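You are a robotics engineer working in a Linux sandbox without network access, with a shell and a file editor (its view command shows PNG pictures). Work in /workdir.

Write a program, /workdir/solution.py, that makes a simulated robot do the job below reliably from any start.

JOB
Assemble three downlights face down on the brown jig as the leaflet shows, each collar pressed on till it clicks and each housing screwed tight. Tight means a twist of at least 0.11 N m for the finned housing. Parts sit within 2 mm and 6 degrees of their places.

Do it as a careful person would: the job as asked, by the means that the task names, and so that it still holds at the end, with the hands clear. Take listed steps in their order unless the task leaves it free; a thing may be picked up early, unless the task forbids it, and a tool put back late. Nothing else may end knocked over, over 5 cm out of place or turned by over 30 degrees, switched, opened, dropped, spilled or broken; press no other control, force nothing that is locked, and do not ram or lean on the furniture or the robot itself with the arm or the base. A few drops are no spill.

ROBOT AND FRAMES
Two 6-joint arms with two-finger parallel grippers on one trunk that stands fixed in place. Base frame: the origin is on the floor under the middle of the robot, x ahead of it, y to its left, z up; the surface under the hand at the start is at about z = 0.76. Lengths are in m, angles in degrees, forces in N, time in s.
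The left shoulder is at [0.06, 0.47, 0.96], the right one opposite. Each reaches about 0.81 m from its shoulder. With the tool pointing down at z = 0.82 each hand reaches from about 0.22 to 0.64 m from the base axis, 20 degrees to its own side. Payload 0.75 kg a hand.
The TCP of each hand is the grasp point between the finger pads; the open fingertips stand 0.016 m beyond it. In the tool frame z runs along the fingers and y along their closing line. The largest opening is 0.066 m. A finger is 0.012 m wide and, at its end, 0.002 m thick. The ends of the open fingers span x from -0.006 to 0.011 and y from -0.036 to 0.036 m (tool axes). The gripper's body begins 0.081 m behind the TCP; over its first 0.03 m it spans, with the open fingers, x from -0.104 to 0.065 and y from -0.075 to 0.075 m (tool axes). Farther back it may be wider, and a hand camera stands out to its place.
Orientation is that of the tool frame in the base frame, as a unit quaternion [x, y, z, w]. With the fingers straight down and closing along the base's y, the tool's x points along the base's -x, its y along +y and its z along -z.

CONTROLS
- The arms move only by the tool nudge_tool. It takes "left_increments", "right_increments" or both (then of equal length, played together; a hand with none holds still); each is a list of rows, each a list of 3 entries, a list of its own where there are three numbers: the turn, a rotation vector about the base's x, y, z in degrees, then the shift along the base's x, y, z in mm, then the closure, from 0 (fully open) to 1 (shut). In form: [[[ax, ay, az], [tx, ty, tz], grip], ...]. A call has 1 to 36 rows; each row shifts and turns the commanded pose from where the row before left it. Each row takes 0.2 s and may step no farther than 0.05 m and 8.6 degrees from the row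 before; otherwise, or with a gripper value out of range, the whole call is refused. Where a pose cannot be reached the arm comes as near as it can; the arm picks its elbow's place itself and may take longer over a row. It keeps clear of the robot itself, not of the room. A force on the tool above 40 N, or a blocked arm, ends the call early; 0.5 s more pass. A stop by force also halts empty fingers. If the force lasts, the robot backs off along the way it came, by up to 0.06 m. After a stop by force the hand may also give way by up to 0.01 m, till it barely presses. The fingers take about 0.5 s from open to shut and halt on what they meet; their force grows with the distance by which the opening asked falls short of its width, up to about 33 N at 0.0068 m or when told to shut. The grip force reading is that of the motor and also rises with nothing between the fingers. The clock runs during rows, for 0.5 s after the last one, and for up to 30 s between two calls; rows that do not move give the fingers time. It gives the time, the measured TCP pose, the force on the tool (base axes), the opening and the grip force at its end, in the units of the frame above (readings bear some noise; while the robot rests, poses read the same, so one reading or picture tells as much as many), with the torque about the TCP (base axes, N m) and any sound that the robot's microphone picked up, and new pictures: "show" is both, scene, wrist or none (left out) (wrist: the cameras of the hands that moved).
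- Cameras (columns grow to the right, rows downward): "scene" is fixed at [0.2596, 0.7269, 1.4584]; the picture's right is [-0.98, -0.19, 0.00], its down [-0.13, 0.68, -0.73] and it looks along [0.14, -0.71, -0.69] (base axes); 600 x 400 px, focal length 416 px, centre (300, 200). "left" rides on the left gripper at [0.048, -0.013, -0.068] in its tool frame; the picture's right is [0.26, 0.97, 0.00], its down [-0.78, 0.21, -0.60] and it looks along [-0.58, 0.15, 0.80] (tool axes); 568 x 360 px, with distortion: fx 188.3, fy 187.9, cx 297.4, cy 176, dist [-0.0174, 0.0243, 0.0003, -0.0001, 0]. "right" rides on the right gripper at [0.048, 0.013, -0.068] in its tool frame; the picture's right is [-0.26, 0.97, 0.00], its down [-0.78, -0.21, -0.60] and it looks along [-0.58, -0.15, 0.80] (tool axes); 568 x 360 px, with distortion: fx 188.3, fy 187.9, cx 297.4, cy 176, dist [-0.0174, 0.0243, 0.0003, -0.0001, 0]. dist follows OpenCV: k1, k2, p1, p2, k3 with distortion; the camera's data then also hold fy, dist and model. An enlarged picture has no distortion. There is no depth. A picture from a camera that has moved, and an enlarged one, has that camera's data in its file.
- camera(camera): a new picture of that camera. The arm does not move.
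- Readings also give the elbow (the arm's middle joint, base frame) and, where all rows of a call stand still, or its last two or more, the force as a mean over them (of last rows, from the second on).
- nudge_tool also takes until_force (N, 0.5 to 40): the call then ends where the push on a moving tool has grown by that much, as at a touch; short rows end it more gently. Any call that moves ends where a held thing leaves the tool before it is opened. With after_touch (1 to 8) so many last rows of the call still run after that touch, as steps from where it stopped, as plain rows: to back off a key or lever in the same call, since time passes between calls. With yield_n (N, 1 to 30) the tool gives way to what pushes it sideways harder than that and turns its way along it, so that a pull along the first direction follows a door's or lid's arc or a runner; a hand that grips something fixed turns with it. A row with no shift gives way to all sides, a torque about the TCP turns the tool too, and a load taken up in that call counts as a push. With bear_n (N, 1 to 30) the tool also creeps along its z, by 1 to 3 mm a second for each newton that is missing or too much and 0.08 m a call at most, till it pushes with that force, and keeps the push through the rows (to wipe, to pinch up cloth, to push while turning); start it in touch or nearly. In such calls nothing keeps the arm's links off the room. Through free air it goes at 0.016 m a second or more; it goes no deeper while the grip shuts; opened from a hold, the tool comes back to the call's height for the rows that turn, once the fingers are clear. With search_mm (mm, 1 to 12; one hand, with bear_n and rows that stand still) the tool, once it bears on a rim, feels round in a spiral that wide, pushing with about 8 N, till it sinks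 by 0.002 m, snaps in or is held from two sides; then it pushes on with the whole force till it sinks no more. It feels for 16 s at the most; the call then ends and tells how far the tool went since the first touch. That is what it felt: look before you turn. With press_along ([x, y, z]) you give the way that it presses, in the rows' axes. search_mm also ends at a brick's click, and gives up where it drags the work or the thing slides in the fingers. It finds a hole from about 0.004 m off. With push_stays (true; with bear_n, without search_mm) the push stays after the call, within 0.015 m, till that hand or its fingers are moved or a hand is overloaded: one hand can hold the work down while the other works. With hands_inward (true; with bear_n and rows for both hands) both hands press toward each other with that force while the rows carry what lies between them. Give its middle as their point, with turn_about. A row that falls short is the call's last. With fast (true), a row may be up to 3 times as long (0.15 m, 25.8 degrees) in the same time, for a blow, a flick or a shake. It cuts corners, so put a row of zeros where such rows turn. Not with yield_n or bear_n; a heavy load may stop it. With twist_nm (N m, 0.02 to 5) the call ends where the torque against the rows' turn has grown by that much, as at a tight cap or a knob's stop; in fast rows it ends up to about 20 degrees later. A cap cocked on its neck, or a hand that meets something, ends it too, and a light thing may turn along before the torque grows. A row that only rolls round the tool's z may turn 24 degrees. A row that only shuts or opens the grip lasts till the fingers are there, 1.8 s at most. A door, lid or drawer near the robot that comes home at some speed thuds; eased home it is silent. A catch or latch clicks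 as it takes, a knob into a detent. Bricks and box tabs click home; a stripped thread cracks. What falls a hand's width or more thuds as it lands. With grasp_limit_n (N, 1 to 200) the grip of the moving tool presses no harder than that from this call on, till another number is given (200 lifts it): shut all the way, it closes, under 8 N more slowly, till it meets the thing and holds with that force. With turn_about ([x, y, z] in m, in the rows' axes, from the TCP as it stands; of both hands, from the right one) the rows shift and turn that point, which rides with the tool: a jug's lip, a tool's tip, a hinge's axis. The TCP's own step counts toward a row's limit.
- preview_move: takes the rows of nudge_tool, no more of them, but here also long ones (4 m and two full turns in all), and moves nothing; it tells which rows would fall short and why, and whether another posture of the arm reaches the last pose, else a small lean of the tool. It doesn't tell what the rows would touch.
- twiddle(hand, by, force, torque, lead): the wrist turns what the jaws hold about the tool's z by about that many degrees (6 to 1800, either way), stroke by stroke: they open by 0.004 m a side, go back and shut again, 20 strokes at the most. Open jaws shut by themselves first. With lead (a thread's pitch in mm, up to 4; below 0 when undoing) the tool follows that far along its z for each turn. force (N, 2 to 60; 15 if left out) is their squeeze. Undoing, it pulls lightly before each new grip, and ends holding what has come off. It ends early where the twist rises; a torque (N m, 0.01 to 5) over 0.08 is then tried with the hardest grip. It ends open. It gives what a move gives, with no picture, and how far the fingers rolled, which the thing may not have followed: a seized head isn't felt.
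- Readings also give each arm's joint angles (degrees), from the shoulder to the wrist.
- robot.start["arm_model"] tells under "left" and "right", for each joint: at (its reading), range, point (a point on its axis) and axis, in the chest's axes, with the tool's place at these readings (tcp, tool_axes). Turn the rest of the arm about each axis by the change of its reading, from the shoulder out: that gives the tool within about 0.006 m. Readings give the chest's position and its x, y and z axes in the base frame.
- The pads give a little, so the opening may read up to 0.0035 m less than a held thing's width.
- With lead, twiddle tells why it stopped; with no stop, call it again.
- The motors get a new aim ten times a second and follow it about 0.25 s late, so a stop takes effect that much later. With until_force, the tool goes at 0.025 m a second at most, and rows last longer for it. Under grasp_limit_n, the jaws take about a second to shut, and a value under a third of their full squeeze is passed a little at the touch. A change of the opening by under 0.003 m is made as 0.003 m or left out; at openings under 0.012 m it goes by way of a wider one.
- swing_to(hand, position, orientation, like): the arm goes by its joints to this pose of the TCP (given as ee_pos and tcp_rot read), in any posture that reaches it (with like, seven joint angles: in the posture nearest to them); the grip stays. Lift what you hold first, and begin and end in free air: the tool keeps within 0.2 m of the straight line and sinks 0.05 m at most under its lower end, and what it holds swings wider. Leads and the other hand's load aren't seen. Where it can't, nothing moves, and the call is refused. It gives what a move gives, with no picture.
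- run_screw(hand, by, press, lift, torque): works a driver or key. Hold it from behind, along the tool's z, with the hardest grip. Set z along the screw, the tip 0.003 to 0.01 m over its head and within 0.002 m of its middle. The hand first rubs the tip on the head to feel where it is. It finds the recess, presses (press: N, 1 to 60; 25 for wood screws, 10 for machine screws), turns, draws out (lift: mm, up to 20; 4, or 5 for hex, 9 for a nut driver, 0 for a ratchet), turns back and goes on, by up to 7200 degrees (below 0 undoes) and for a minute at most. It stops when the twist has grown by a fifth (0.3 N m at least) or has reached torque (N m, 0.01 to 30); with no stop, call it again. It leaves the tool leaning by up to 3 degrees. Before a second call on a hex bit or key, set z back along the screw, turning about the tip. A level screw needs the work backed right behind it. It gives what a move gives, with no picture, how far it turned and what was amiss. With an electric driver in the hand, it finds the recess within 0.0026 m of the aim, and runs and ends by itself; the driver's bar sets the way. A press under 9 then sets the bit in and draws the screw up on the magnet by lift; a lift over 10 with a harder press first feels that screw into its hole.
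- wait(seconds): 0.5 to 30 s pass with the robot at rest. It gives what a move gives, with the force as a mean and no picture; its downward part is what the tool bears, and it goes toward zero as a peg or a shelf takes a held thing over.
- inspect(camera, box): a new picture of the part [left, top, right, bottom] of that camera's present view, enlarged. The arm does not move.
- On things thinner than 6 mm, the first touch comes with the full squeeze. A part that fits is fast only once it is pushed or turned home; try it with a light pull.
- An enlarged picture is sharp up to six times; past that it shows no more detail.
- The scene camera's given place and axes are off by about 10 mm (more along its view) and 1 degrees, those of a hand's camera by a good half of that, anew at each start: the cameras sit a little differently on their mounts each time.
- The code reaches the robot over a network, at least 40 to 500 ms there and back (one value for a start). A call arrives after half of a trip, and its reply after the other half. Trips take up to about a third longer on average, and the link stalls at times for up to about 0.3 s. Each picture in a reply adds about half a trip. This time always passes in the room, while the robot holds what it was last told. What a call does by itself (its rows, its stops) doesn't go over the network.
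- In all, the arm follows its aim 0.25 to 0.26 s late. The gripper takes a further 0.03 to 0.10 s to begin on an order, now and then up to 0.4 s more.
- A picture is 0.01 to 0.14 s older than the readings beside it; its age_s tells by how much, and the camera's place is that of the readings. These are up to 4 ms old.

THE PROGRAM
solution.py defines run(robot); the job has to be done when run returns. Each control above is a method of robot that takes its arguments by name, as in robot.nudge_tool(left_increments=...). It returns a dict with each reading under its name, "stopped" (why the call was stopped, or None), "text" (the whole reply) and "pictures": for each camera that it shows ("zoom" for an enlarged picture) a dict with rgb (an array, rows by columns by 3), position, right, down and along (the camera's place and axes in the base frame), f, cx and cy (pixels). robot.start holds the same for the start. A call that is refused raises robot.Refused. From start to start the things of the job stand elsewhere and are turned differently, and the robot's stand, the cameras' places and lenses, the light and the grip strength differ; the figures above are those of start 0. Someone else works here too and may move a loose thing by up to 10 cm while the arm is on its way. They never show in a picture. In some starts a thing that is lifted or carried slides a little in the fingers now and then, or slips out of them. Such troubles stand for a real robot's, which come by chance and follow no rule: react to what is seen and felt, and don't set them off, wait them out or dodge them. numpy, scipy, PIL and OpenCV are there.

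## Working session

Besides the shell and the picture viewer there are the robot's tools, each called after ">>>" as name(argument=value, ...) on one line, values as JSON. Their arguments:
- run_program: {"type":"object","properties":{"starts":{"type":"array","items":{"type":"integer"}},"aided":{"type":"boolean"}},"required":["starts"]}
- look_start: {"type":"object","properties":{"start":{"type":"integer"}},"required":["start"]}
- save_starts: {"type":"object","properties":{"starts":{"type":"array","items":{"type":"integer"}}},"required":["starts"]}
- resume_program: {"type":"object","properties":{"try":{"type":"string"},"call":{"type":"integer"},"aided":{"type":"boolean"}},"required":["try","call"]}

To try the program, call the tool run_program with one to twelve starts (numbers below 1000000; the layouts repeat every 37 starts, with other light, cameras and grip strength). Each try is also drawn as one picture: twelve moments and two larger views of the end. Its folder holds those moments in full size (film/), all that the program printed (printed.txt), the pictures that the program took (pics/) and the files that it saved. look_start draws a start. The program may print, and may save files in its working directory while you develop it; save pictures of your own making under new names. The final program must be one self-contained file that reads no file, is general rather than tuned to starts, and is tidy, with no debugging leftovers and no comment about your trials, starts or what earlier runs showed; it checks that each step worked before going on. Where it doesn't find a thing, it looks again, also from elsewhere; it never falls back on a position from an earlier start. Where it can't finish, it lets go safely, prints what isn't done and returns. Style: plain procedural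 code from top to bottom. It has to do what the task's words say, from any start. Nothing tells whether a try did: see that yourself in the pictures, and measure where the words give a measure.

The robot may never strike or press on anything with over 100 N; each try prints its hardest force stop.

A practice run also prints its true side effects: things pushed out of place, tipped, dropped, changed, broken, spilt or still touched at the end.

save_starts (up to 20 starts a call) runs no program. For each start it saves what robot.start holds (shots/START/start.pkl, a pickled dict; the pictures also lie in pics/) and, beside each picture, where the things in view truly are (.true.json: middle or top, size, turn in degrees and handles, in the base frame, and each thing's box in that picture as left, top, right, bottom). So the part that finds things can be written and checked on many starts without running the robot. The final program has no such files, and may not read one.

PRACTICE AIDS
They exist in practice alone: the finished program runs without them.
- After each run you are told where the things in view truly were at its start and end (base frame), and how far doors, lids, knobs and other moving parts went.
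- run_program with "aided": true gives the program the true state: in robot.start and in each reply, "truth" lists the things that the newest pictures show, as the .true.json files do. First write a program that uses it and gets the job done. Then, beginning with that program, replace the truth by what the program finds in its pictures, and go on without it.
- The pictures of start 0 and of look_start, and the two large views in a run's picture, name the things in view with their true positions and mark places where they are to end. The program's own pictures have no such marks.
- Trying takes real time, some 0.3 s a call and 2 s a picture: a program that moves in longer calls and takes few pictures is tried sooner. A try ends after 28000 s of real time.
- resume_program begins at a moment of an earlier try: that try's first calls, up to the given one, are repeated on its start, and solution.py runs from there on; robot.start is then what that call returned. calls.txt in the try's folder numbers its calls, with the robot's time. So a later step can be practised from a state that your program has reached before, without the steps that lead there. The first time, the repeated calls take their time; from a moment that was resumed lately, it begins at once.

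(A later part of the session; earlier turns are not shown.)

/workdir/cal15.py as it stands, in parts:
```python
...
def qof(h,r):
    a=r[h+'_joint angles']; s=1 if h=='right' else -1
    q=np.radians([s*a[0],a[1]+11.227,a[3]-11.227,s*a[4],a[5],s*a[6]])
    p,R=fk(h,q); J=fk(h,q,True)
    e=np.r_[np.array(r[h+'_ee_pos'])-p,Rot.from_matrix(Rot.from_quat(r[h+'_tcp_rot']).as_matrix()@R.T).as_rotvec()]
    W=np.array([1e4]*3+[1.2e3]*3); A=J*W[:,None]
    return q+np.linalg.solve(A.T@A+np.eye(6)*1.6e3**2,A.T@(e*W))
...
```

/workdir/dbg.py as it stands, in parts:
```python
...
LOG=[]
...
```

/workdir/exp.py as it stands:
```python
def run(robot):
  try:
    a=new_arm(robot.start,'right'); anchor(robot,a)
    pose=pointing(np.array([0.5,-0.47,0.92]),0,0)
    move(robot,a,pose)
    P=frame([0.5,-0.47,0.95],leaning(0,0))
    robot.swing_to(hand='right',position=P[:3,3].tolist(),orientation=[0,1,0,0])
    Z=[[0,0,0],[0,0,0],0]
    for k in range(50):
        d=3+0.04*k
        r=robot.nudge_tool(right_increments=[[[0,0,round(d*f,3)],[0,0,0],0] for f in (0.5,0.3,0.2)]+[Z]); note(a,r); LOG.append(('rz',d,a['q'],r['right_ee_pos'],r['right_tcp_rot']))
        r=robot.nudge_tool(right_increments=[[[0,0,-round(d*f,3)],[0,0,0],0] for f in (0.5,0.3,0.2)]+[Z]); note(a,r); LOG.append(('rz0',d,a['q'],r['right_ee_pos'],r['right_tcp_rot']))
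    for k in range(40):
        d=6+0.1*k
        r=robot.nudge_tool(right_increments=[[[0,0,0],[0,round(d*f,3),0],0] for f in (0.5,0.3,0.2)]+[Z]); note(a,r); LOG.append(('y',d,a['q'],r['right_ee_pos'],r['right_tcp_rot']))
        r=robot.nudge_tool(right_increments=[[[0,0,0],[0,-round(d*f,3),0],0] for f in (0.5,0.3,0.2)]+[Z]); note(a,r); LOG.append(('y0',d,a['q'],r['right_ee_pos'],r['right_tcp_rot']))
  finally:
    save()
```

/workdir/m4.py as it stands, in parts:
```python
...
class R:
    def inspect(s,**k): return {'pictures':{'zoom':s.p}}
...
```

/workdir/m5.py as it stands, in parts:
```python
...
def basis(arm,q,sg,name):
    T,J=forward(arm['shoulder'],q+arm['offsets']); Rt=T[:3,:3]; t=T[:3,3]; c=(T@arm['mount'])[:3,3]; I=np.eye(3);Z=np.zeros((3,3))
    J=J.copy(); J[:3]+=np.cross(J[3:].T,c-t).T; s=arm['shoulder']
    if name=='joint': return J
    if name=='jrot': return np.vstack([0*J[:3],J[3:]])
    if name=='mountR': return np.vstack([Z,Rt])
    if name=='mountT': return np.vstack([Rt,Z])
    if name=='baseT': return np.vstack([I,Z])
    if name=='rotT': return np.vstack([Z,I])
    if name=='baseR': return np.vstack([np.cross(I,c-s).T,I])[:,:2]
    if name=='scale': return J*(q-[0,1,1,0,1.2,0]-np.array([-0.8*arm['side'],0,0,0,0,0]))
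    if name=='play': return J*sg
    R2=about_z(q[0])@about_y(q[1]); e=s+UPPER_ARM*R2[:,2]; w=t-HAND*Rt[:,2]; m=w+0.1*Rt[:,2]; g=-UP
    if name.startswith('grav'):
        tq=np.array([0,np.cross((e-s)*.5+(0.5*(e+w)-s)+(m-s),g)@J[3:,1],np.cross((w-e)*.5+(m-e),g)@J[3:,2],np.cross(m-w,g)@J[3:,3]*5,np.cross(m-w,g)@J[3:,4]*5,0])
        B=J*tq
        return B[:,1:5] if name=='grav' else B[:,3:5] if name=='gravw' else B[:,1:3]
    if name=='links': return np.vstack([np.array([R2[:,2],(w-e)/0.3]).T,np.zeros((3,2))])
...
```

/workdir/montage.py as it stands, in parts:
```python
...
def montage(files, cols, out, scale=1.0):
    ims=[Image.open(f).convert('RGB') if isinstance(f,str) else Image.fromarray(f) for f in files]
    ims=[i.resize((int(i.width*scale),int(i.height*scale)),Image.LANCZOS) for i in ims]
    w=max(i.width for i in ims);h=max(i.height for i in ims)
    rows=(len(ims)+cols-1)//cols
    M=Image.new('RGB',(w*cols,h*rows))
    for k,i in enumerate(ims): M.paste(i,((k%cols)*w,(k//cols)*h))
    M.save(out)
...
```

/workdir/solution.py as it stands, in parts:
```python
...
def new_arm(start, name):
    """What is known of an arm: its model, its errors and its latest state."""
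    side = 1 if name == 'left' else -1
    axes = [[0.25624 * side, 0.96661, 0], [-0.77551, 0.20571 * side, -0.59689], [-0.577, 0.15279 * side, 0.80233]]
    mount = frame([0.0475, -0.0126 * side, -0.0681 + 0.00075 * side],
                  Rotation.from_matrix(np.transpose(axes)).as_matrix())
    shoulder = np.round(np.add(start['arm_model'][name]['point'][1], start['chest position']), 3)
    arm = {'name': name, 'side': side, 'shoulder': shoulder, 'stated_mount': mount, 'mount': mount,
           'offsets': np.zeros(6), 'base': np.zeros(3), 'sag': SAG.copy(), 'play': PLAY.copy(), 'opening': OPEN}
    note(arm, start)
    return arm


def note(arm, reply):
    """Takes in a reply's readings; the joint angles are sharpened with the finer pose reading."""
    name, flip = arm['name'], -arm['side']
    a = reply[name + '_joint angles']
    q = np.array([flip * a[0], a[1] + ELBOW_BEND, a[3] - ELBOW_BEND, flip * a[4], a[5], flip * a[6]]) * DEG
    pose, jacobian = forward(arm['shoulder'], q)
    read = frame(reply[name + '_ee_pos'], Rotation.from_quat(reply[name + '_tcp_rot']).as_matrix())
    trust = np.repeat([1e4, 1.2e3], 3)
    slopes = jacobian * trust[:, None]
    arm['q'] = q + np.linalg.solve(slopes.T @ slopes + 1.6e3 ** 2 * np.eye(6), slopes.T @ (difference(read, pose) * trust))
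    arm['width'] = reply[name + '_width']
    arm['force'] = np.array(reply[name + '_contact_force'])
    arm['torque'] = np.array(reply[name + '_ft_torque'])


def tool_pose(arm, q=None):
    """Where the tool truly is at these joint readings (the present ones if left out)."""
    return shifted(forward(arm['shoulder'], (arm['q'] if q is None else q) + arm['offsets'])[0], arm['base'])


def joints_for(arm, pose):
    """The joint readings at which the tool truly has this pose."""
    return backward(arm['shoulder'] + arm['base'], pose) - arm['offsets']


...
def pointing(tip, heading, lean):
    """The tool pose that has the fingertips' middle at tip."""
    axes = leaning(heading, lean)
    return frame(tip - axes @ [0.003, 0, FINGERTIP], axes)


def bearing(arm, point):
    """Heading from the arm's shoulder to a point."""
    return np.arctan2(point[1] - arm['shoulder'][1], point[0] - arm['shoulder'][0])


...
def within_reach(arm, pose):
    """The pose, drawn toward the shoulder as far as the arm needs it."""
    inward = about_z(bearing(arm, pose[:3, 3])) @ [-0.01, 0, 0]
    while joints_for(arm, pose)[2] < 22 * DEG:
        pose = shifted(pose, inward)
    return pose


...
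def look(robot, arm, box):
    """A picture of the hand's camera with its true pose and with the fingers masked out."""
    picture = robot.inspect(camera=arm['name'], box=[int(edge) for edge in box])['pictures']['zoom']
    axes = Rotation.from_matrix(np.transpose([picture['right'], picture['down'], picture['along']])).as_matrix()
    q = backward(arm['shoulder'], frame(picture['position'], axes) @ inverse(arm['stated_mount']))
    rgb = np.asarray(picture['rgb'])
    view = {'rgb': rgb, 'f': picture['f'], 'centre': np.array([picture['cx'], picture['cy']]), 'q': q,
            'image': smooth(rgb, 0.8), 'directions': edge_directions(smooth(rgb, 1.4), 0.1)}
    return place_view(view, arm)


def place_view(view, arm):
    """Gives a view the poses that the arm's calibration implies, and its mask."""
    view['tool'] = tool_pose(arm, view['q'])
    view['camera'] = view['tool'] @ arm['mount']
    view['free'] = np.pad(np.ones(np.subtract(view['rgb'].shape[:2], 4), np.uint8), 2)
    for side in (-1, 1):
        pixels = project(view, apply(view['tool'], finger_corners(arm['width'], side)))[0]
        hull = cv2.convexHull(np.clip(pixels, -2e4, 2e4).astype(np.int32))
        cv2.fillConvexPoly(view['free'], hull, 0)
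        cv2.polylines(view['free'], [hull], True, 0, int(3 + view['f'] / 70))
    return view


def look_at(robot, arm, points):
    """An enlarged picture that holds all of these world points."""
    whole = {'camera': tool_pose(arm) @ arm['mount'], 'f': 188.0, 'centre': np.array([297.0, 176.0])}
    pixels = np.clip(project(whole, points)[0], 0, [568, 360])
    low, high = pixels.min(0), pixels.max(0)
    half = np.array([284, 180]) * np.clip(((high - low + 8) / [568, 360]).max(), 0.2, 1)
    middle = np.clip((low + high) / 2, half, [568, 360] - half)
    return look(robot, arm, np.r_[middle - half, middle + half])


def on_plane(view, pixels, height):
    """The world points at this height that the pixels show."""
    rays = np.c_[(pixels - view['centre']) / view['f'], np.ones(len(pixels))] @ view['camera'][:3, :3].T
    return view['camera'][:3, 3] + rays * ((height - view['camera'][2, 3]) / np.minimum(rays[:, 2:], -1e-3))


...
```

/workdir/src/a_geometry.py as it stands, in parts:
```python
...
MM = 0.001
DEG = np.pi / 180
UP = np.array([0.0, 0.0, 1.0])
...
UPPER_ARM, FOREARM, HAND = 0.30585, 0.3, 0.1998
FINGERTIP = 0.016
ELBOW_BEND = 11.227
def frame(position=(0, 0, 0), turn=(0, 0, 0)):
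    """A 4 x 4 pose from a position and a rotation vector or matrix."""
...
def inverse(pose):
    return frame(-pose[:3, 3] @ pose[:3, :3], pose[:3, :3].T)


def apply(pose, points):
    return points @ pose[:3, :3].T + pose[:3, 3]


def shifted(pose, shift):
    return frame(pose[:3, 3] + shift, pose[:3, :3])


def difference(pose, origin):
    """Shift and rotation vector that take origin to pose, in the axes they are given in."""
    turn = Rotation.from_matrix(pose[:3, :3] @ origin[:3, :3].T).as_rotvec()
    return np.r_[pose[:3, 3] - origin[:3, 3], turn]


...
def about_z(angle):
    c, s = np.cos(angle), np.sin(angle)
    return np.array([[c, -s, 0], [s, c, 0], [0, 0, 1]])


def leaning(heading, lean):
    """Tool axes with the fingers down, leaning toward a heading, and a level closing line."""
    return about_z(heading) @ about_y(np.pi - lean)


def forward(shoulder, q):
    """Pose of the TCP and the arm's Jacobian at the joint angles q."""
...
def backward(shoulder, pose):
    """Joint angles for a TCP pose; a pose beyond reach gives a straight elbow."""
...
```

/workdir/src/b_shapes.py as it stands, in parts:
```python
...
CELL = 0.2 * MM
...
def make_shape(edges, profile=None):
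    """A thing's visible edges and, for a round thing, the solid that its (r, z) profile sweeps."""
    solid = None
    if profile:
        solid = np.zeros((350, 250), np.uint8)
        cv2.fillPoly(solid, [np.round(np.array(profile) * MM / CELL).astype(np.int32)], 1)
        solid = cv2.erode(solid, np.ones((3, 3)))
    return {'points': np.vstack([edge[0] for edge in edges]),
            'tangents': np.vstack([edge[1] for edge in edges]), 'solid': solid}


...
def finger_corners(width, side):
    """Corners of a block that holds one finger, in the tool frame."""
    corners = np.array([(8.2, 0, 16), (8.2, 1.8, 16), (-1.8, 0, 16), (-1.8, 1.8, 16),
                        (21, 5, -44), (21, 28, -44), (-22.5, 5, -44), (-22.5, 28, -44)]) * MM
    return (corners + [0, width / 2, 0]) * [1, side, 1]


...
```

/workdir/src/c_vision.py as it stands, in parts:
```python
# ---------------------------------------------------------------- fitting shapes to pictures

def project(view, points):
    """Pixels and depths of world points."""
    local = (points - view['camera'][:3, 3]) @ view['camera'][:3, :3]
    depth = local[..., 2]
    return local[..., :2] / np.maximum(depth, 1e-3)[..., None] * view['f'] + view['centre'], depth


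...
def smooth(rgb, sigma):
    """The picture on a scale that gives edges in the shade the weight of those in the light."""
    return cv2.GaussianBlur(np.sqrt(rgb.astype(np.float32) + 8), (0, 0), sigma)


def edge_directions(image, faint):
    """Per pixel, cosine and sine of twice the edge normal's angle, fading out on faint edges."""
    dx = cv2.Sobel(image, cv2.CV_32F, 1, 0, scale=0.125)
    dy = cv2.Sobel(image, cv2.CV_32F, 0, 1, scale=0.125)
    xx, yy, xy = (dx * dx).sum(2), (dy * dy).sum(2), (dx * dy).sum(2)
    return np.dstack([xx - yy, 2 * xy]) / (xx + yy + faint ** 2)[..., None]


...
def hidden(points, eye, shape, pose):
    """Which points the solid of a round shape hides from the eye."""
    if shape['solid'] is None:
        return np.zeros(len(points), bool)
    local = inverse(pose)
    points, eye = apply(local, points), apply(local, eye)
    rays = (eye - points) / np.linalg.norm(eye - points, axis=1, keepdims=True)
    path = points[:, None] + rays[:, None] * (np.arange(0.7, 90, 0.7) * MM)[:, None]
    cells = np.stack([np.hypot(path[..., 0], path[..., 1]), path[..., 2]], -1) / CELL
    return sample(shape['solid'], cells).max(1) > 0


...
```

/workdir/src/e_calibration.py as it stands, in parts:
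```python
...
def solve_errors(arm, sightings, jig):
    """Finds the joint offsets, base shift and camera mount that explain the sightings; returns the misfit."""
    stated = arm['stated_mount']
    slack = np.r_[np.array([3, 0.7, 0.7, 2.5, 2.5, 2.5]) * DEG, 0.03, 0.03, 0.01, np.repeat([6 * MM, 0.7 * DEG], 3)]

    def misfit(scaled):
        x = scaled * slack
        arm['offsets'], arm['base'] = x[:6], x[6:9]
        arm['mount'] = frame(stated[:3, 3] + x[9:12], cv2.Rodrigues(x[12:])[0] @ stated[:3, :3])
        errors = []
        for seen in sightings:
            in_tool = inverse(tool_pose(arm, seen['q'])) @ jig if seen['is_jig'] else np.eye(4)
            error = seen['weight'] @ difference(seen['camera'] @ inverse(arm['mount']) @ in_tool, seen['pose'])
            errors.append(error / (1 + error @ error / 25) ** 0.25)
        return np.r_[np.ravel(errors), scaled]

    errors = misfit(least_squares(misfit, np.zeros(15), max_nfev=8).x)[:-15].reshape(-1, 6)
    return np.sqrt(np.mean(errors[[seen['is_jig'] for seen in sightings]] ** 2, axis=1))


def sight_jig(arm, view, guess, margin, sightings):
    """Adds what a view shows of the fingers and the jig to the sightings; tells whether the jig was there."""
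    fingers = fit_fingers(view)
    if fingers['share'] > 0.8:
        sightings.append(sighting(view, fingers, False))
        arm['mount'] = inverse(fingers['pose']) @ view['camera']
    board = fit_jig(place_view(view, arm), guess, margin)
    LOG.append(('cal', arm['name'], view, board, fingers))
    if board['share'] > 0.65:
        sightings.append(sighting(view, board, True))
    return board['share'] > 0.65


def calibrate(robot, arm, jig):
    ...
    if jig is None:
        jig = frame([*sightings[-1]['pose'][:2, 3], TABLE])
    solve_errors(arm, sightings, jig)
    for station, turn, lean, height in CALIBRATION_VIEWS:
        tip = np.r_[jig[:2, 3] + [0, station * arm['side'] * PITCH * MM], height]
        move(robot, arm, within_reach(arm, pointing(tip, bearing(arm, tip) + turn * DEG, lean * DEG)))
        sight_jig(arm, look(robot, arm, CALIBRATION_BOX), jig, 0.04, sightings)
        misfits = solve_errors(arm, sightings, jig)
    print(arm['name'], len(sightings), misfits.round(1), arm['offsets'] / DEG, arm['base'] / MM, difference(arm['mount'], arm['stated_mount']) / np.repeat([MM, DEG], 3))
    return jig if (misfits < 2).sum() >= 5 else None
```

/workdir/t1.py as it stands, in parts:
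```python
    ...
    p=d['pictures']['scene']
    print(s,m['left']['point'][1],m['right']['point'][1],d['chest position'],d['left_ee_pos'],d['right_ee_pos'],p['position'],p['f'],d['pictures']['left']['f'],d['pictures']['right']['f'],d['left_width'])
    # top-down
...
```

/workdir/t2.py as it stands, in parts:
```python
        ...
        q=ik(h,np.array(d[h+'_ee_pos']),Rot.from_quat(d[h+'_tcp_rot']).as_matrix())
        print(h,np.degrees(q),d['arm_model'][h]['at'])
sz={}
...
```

```bash
cd /workdir; mkdir -p old; cp -r src old/src_v1; cat > src/d_arm.py <<'E'
# ---------------------------------------------------------------- moving the arms

OPEN = 0.066
SAG = np.array([0.0, 2.3, 1.27, 3.1, 2.0, 0.0]) * DEG  # per metre of a joint's lever
PLAY = np.array([0.12, 0.33, 0.33, 0.16, 0.18, 0.15]) * DEG
LEARNING = np.array([0.15, 0.6, 0.15, 0.15, 0.15, 0.15])


def new_arm(start, name):
    """What is known of an arm: its model, its errors and its latest state."""
    side = 1 if name == 'left' else -1
    axes = [[0.25624 * side, 0.96661, 0], [-0.77551, 0.20571 * side, -0.59689], [-0.577, 0.15279 * side, 0.80233]]
    mount = frame([0.0475, -0.0126 * side, -0.0681 + 0.00075 * side],
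                  Rotation.from_matrix(np.transpose(axes)).as_matrix())
    shoulder = np.round(np.add(start['arm_model'][name]['point'][1], start['chest position']), 3)
    arm = {'name': name, 'side': side, 'shoulder': shoulder, 'stated_mount': mount, 'mount': mount,
           'offsets': np.zeros(6), 'base': np.zeros(3), 'trim': np.zeros(6), 'opening': OPEN,
           'load': None, 'parked': False}
    note(arm, start)
    return arm


def note(arm, reply):
    """Takes in a reply's readings; the joint angles are sharpened with the finer pose reading."""
    name, flip = arm['name'], -arm['side']
    a = reply[name + '_joint angles']
    q = np.array([flip * a[0], a[1] + ELBOW_BEND, a[3] - ELBOW_BEND, flip * a[4], a[5], flip * a[6]]) * DEG
    pose, jacobian = forward(arm['shoulder'], q)
    read = frame(reply[name + '_ee_pos'], Rotation.from_quat(reply[name + '_tcp_rot']).as_matrix())
    trust = np.repeat([1e4, 1.2e3], 3)
    slopes = jacobian * trust[:, None]
    misfit = difference(read, pose) * trust
    arm['q'] = q + np.linalg.solve(slopes.T @ slopes + 1.6e3 ** 2 * np.eye(6), slopes.T @ misfit)
    arm['width'] = reply[name + '_width']


def tool_pose(arm, q=None):
    """Where the tool truly is at these joint readings (the present ones if left out)."""
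    return shifted(forward(arm['shoulder'], (arm['q'] if q is None else q) + arm['offsets'])[0], arm['base'])


def joints_for(arm, pose):
    """The joint readings at which the tool truly has this pose."""
    return backward(arm['shoulder'] + arm['base'], pose) - arm['offsets']


def command_for(arm, q, way=0):
    """The pose to command so that the joints get to q against their weight and, going this way, their friction."""
    sag = SAG * forward(arm['shoulder'], q)[1][2]
    play = PLAY + [0, 0.4 * abs(sag[1]), 0, 0, 0, 0]
    return forward(arm['shoulder'], q + sag + arm['trim'] + way * play)[0]


def relax(robot, arm):
    """Commands the arm to stay where it is without pushing; later rows build on this command."""
    arm['aim'] = command_for(arm, arm['q'])
    note(arm, robot.swing_to(hand=arm['name'], position=arm['aim'][:3, 3].tolist(),
                             orientation=Rotation.from_matrix(arm['aim'][:3, :3]).as_quat().tolist()))


def drive(robot, arm, commands, **options):
    """Plays commanded poses, as a rule one to a row, and returns the last reply."""
    rows = []
    for command in commands:
        step = difference(command, arm['aim'])
        pieces = 1 + int(max(np.linalg.norm(step[:3]) / 0.049, np.linalg.norm(step[3:]) / (8.5 * DEG)))
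        shift, turn = np.round(step[:3] / MM / pieces, 1), np.round(step[3:] / DEG / pieces, 2)
        arm['aim'] = frame(arm['aim'][:3, 3] + pieces * shift * MM,
                           cv2.Rodrigues(pieces * turn * DEG)[0] @ arm['aim'][:3, :3])
        rows += [[turn.tolist(), shift.tolist(), float(1 - arm['opening'] / OPEN)]] * pieces
    for first in range(0, len(rows), 36):
        reply = robot.nudge_tool(**{arm['name'] + '_increments': rows[first:first + 36]}, **options)
        note(arm, reply)
        if reply['stopped']:
            print('   STOPPED', reply['stopped'])  #dev
            break
    if reply['stopped'] or 'bear_n' in options:
        relax(robot, arm)
    return reply


def set_fingers(robot, arm, opening):
    arm['opening'] = float(np.clip(opening, 0, OPEN))
    drive(robot, arm, [arm['aim']])


def follow(robot, arm, poses, **options):
    """Takes the tool through true poses, one to a row, with the joints' sag and friction made up for."""
    commands, way, before = [], np.zeros(6), arm['q']
    for pose in poses:
        q = joints_for(arm, pose)
        way, before = np.clip(way + (q - before) / (0.1 * DEG), -1, 1), q
        commands.append(command_for(arm, q, way))
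    arm['parked'] = False
    return drive(robot, arm, commands + commands[-1:], **options)


def bearing(arm, point):
    """Heading from the arm's shoulder to a point."""
    return np.arctan2(point[1] - arm['shoulder'][1], point[0] - arm['shoulder'][0])


def between(arm, start, end, shares):
    """Poses on the way from start to end: the wrist goes straight, and the hand turns evenly against the arm."""
    first, last = (pose[:3, 3] - HAND * pose[:3, 2] for pose in (start, end))
    axes = about_z(-bearing(arm, first)) @ start[:3, :3]
    turn = Rotation.from_matrix(axes.T @ about_z(-bearing(arm, last)) @ end[:3, :3]).as_rotvec()
    poses = []
    for share in shares:
        wrist = first + (last - first) * share
        hand = about_z(bearing(arm, wrist)) @ axes @ cv2.Rodrigues(turn * share)[0]
        poses.append(frame(wrist + HAND * hand[:, 2], hand))
    return poses


def ramp(arm, start, end, pace):
    """Poses from start to end, easing in and out, at most pace apart."""
    poses = between(arm, start, end, np.linspace(0, 1, 5))
    steps = np.array([difference(b, a) for a, b in zip(poses, poses[1:])])
    length = 4 * max(np.linalg.norm(steps[:, :3], axis=1).max() / pace,
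                     np.linalg.norm(steps[:, 3:], axis=1).max() / (7.5 * DEG))
    speeds = np.r_[0.4, np.ones(int(length)), 0.6, 0.2]
    return between(arm, start, end, np.cumsum(speeds) / speeds.sum())


def move(robot, arm, *poses, pace=0.04, **options):
    """Takes the tool to one true pose after the other."""
    legs = zip((tool_pose(arm), *poses), poses)
    return follow(robot, arm, [pose for start, end in legs for pose in ramp(arm, start, end, pace)], **options)


def lower(robot, arm, pose, pace=0.008):
    """Lowers the tool through free air, and learns from where it lands."""
    reply = move(robot, arm, pose, pace=pace)
    miss = joints_for(arm, pose) - arm['q']
    LOG.append(('lower', arm['name'], arm['q'], miss, difference(tool_pose(arm), pose), arm['trim']))  #dev
    if not reply['stopped']:
        arm['trim'] = np.clip(arm['trim'] + LEARNING * miss, -0.7 * DEG, 0.7 * DEG)
    return reply


def pointing(tip, heading, lean):
    """The tool pose that has the fingertips' middle at tip."""
    axes = leaning(heading, lean)
    return frame(tip - axes @ [0.003, 0, FINGERTIP], axes)


def strain(arm, pose):
    """A cost for coming near the ends of the joints' ranges or a straight elbow; infinite beyond them."""
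    q = joints_for(arm, pose) / DEG
    if not (q[1] < 77 and 22 < q[2] < 158 and abs(q[3]) < 110 and 15 < q[4] < 118 and abs(q[5]) < 160):
        return np.inf
    return (max(0, 42 - q[2]) / 8) ** 2 + (max(0, q[2] - 135) / 12) ** 2 + (max(0, 35 - q[4]) / 10) ** 2


def within_reach(arm, pose):
    """The pose, drawn toward the shoulder as far as the arm needs it."""
    inward = about_z(bearing(arm, pose[:3, 3] - HAND * pose[:3, 2])) @ [-0.002, 0, 0]
    while joints_for(arm, pose)[2] < 19 * DEG:
        pose = shifted(pose, inward)
    return pose


def go_high(robot, arm, pose):
    """Takes the empty hand to a pose high above the table, lifting it first if it is low."""
    here = tool_pose(arm)
    lift = [within_reach(arm, shifted(here, (0.89 - here[2, 3]) * UP))] if here[2, 3] < 0.88 else []
    move(robot, arm, *lift, within_reach(arm, pose))


def park(robot, arm):
    """Takes the hand to the front of its own shoulder, out of the other's way."""
    if not arm['parked']:
        go_high(robot, arm, pointing(arm['shoulder'] + [0.27, 0, 0.02], 0, 0))
        arm['parked'] = True


# ---------------------------------------------------------------- looking

WHOLE = (0, 0, 568, 360)


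def look(robot, arm, box):
    """A picture of the hand's camera with its true pose and with the fingers masked out."""
    picture = robot.inspect(camera=arm['name'], box=[int(edge) for edge in box])['pictures']['zoom']
    axes = Rotation.from_matrix(np.transpose([picture['right'], picture['down'], picture['along']])).as_matrix()
    q = backward(arm['shoulder'], frame(picture['position'], axes) @ inverse(arm['stated_mount']))
    rgb = np.asarray(picture['rgb'])
    view = {'rgb': rgb, 'f': picture['f'], 'centre': np.array([picture['cx'], picture['cy']]), 'q': q,
            'image': smooth(rgb, 0.8), 'directions': edge_directions(smooth(rgb, 1.4), 0.1)}
    return place_view(view, arm)


def place_view(view, arm):
    """Gives a view the poses that the arm's calibration implies, and its mask."""
    view['tool'] = tool_pose(arm, view['q'])
    view['camera'] = view['tool'] @ arm['mount']
    view['free'] = np.pad(np.ones(np.subtract(view['rgb'].shape[:2], 4), np.uint8), 2)
    for side in (-1, 1):
        pixels = project(view, apply(view['tool'], finger_corners(arm['width'], side)))[0]
        hull = cv2.convexHull(np.clip(pixels, -2e4, 2e4).astype(np.int32))
        cv2.fillConvexPoly(view['free'], hull, 0)
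        cv2.polylines(view['free'], [hull], True, 0, int(3 + view['f'] / 70))
    return view


def look_at(robot, arm, points):
    """An enlarged picture that holds all of these world points."""
    whole = {'camera': tool_pose(arm) @ arm['mount'], 'f': 188.0, 'centre': np.array([297.0, 176.0])}
    pixels = np.clip(project(whole, points)[0], 0, [568, 360])
    low, high = pixels.min(0), pixels.max(0)
    half = np.array([284, 180]) * np.clip(((high - low + 8) / [568, 360]).max(), 0.25, 1)
    middle = np.clip((low + high) / 2, half, [568, 360] - half)
    return look(robot, arm, np.r_[middle - half, middle + half])


def on_plane(view, pixels, height):
    """The world points at this height that the pixels show."""
    rays = np.c_[(pixels - view['centre']) / view['f'], np.ones(len(pixels))] @ view['camera'][:3, :3].T
    return view['camera'][:3, 3] + rays * ((height - view['camera'][2, 3]) / np.minimum(rays[:, 2:], -1e-3))


E
python3 - <<'E'
import re
p='/workdir/src/e_calibration.py'; s=open(p).read()
s=s.replace("    LOG.append(('cal', arm['name'], view, board, fingers))\n","")
s=s.replace("/ np.repeat([MM, DEG], 3))\n    return jig","/ np.repeat([MM, DEG], 3))  #dev\n    return jig")
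open(p,'w').write(s)
p='/workdir/src/c_vision.py'; s=open(p).read()
s=s.replace("""    path = points[:, None] + rays[:, None] * (np.arange(0.7, 90, 0.7) * MM)[:, None]
""","""    length = np.clip((shape['top'] - points[:, 2]) / np.maximum(rays[:, 2], 0.01), 2 * MM, 0.09).max()
    path = points[:, None] + rays[:, None] * np.arange(0.7 * MM, length, 0.7 * MM)[:, None]
""")
open(p,'w').write(s)
p='/workdir/src/b_shapes.py'; s=open(p).read()
s=s.replace("""    solid = None
    if profile:
        solid = np.zeros((350, 250), np.uint8)
        cv2.fillPoly(solid, [np.round(np.array(profile) * MM / CELL).astype(np.int32)], 1)
        solid = cv2.erode(solid, np.ones((3, 3)))
    return {'points': np.vstack([edge[0] for edge in edges]),
            'tangents': np.vstack([edge[1] for edge in edges]), 'solid': solid}
""","""    shape = {'points': np.vstack([edge[0] for edge in edges]), 'tangents': np.vstack([edge[1] for edge in edges])}
    if profile:
        solid = np.zeros((350, 250), np.uint8)
        cv2.fillPoly(solid, [np.round(np.array(profile) * MM / CELL).astype(np.int32)], 1)
        shape['solid'] = cv2.erode(solid, np.ones((3, 3)))
        shape['radius'], shape['top'] = np.max(profile, axis=0) * MM
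    return shape
""")
open(p,'w').write(s)
p='/workdir/src/c_vision.py'; s=open(p).read()
s=s.replace("    if shape['solid'] is None:\n","    if 'solid' not in shape:\n")
open(p,'w').write(s)
E
ls runs/020_start15/pics | head -5; ls runs/01[0-6]_start15/pics | grep -c zoom.png
```

```text
227_zoom.json
227_zoom.png
235_zoom.json
235_zoom.png
241_zoom.json
72
```

```bash
cd /workdir; cat montage.py; python3 - <<'E'
from dv import *
fs=sorted(glob.glob('runs/01[0-6]_start15/pics/*zoom.png')+glob.glob('runs/020_start15/pics/*zoom.png'))
print(len(fs))
ims=[cv2.resize(cv2.imread(f)[...,::-1],(426,270)) for f in fs[-40::2]]
montage(ims,4,'v/a.png')
E
```

```text
import sys
from PIL import Image
def montage(files, cols, out, scale=1.0):
    ims=[Image.open(f).convert('RGB') if isinstance(f,str) else Image.fromarray(f) for f in files]
    ims=[i.resize((int(i.width*scale),int(i.height*scale)),Image.LANCZOS) for i in ims]
    w=max(i.width for i in ims);h=max(i.height for i in ims)
    rows=(len(ims)+cols-1)//cols
    M=Image.new('RGB',(w*cols,h*rows))
    for k,i in enumerate(ims): M.paste(i,((k%cols)*w,(k//cols)*h))
    M.save(out)
if __name__=='__main__':
    montage(sys.argv[4:],int(sys.argv[2]),sys.argv[1],float(sys.argv[3]))
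79
```

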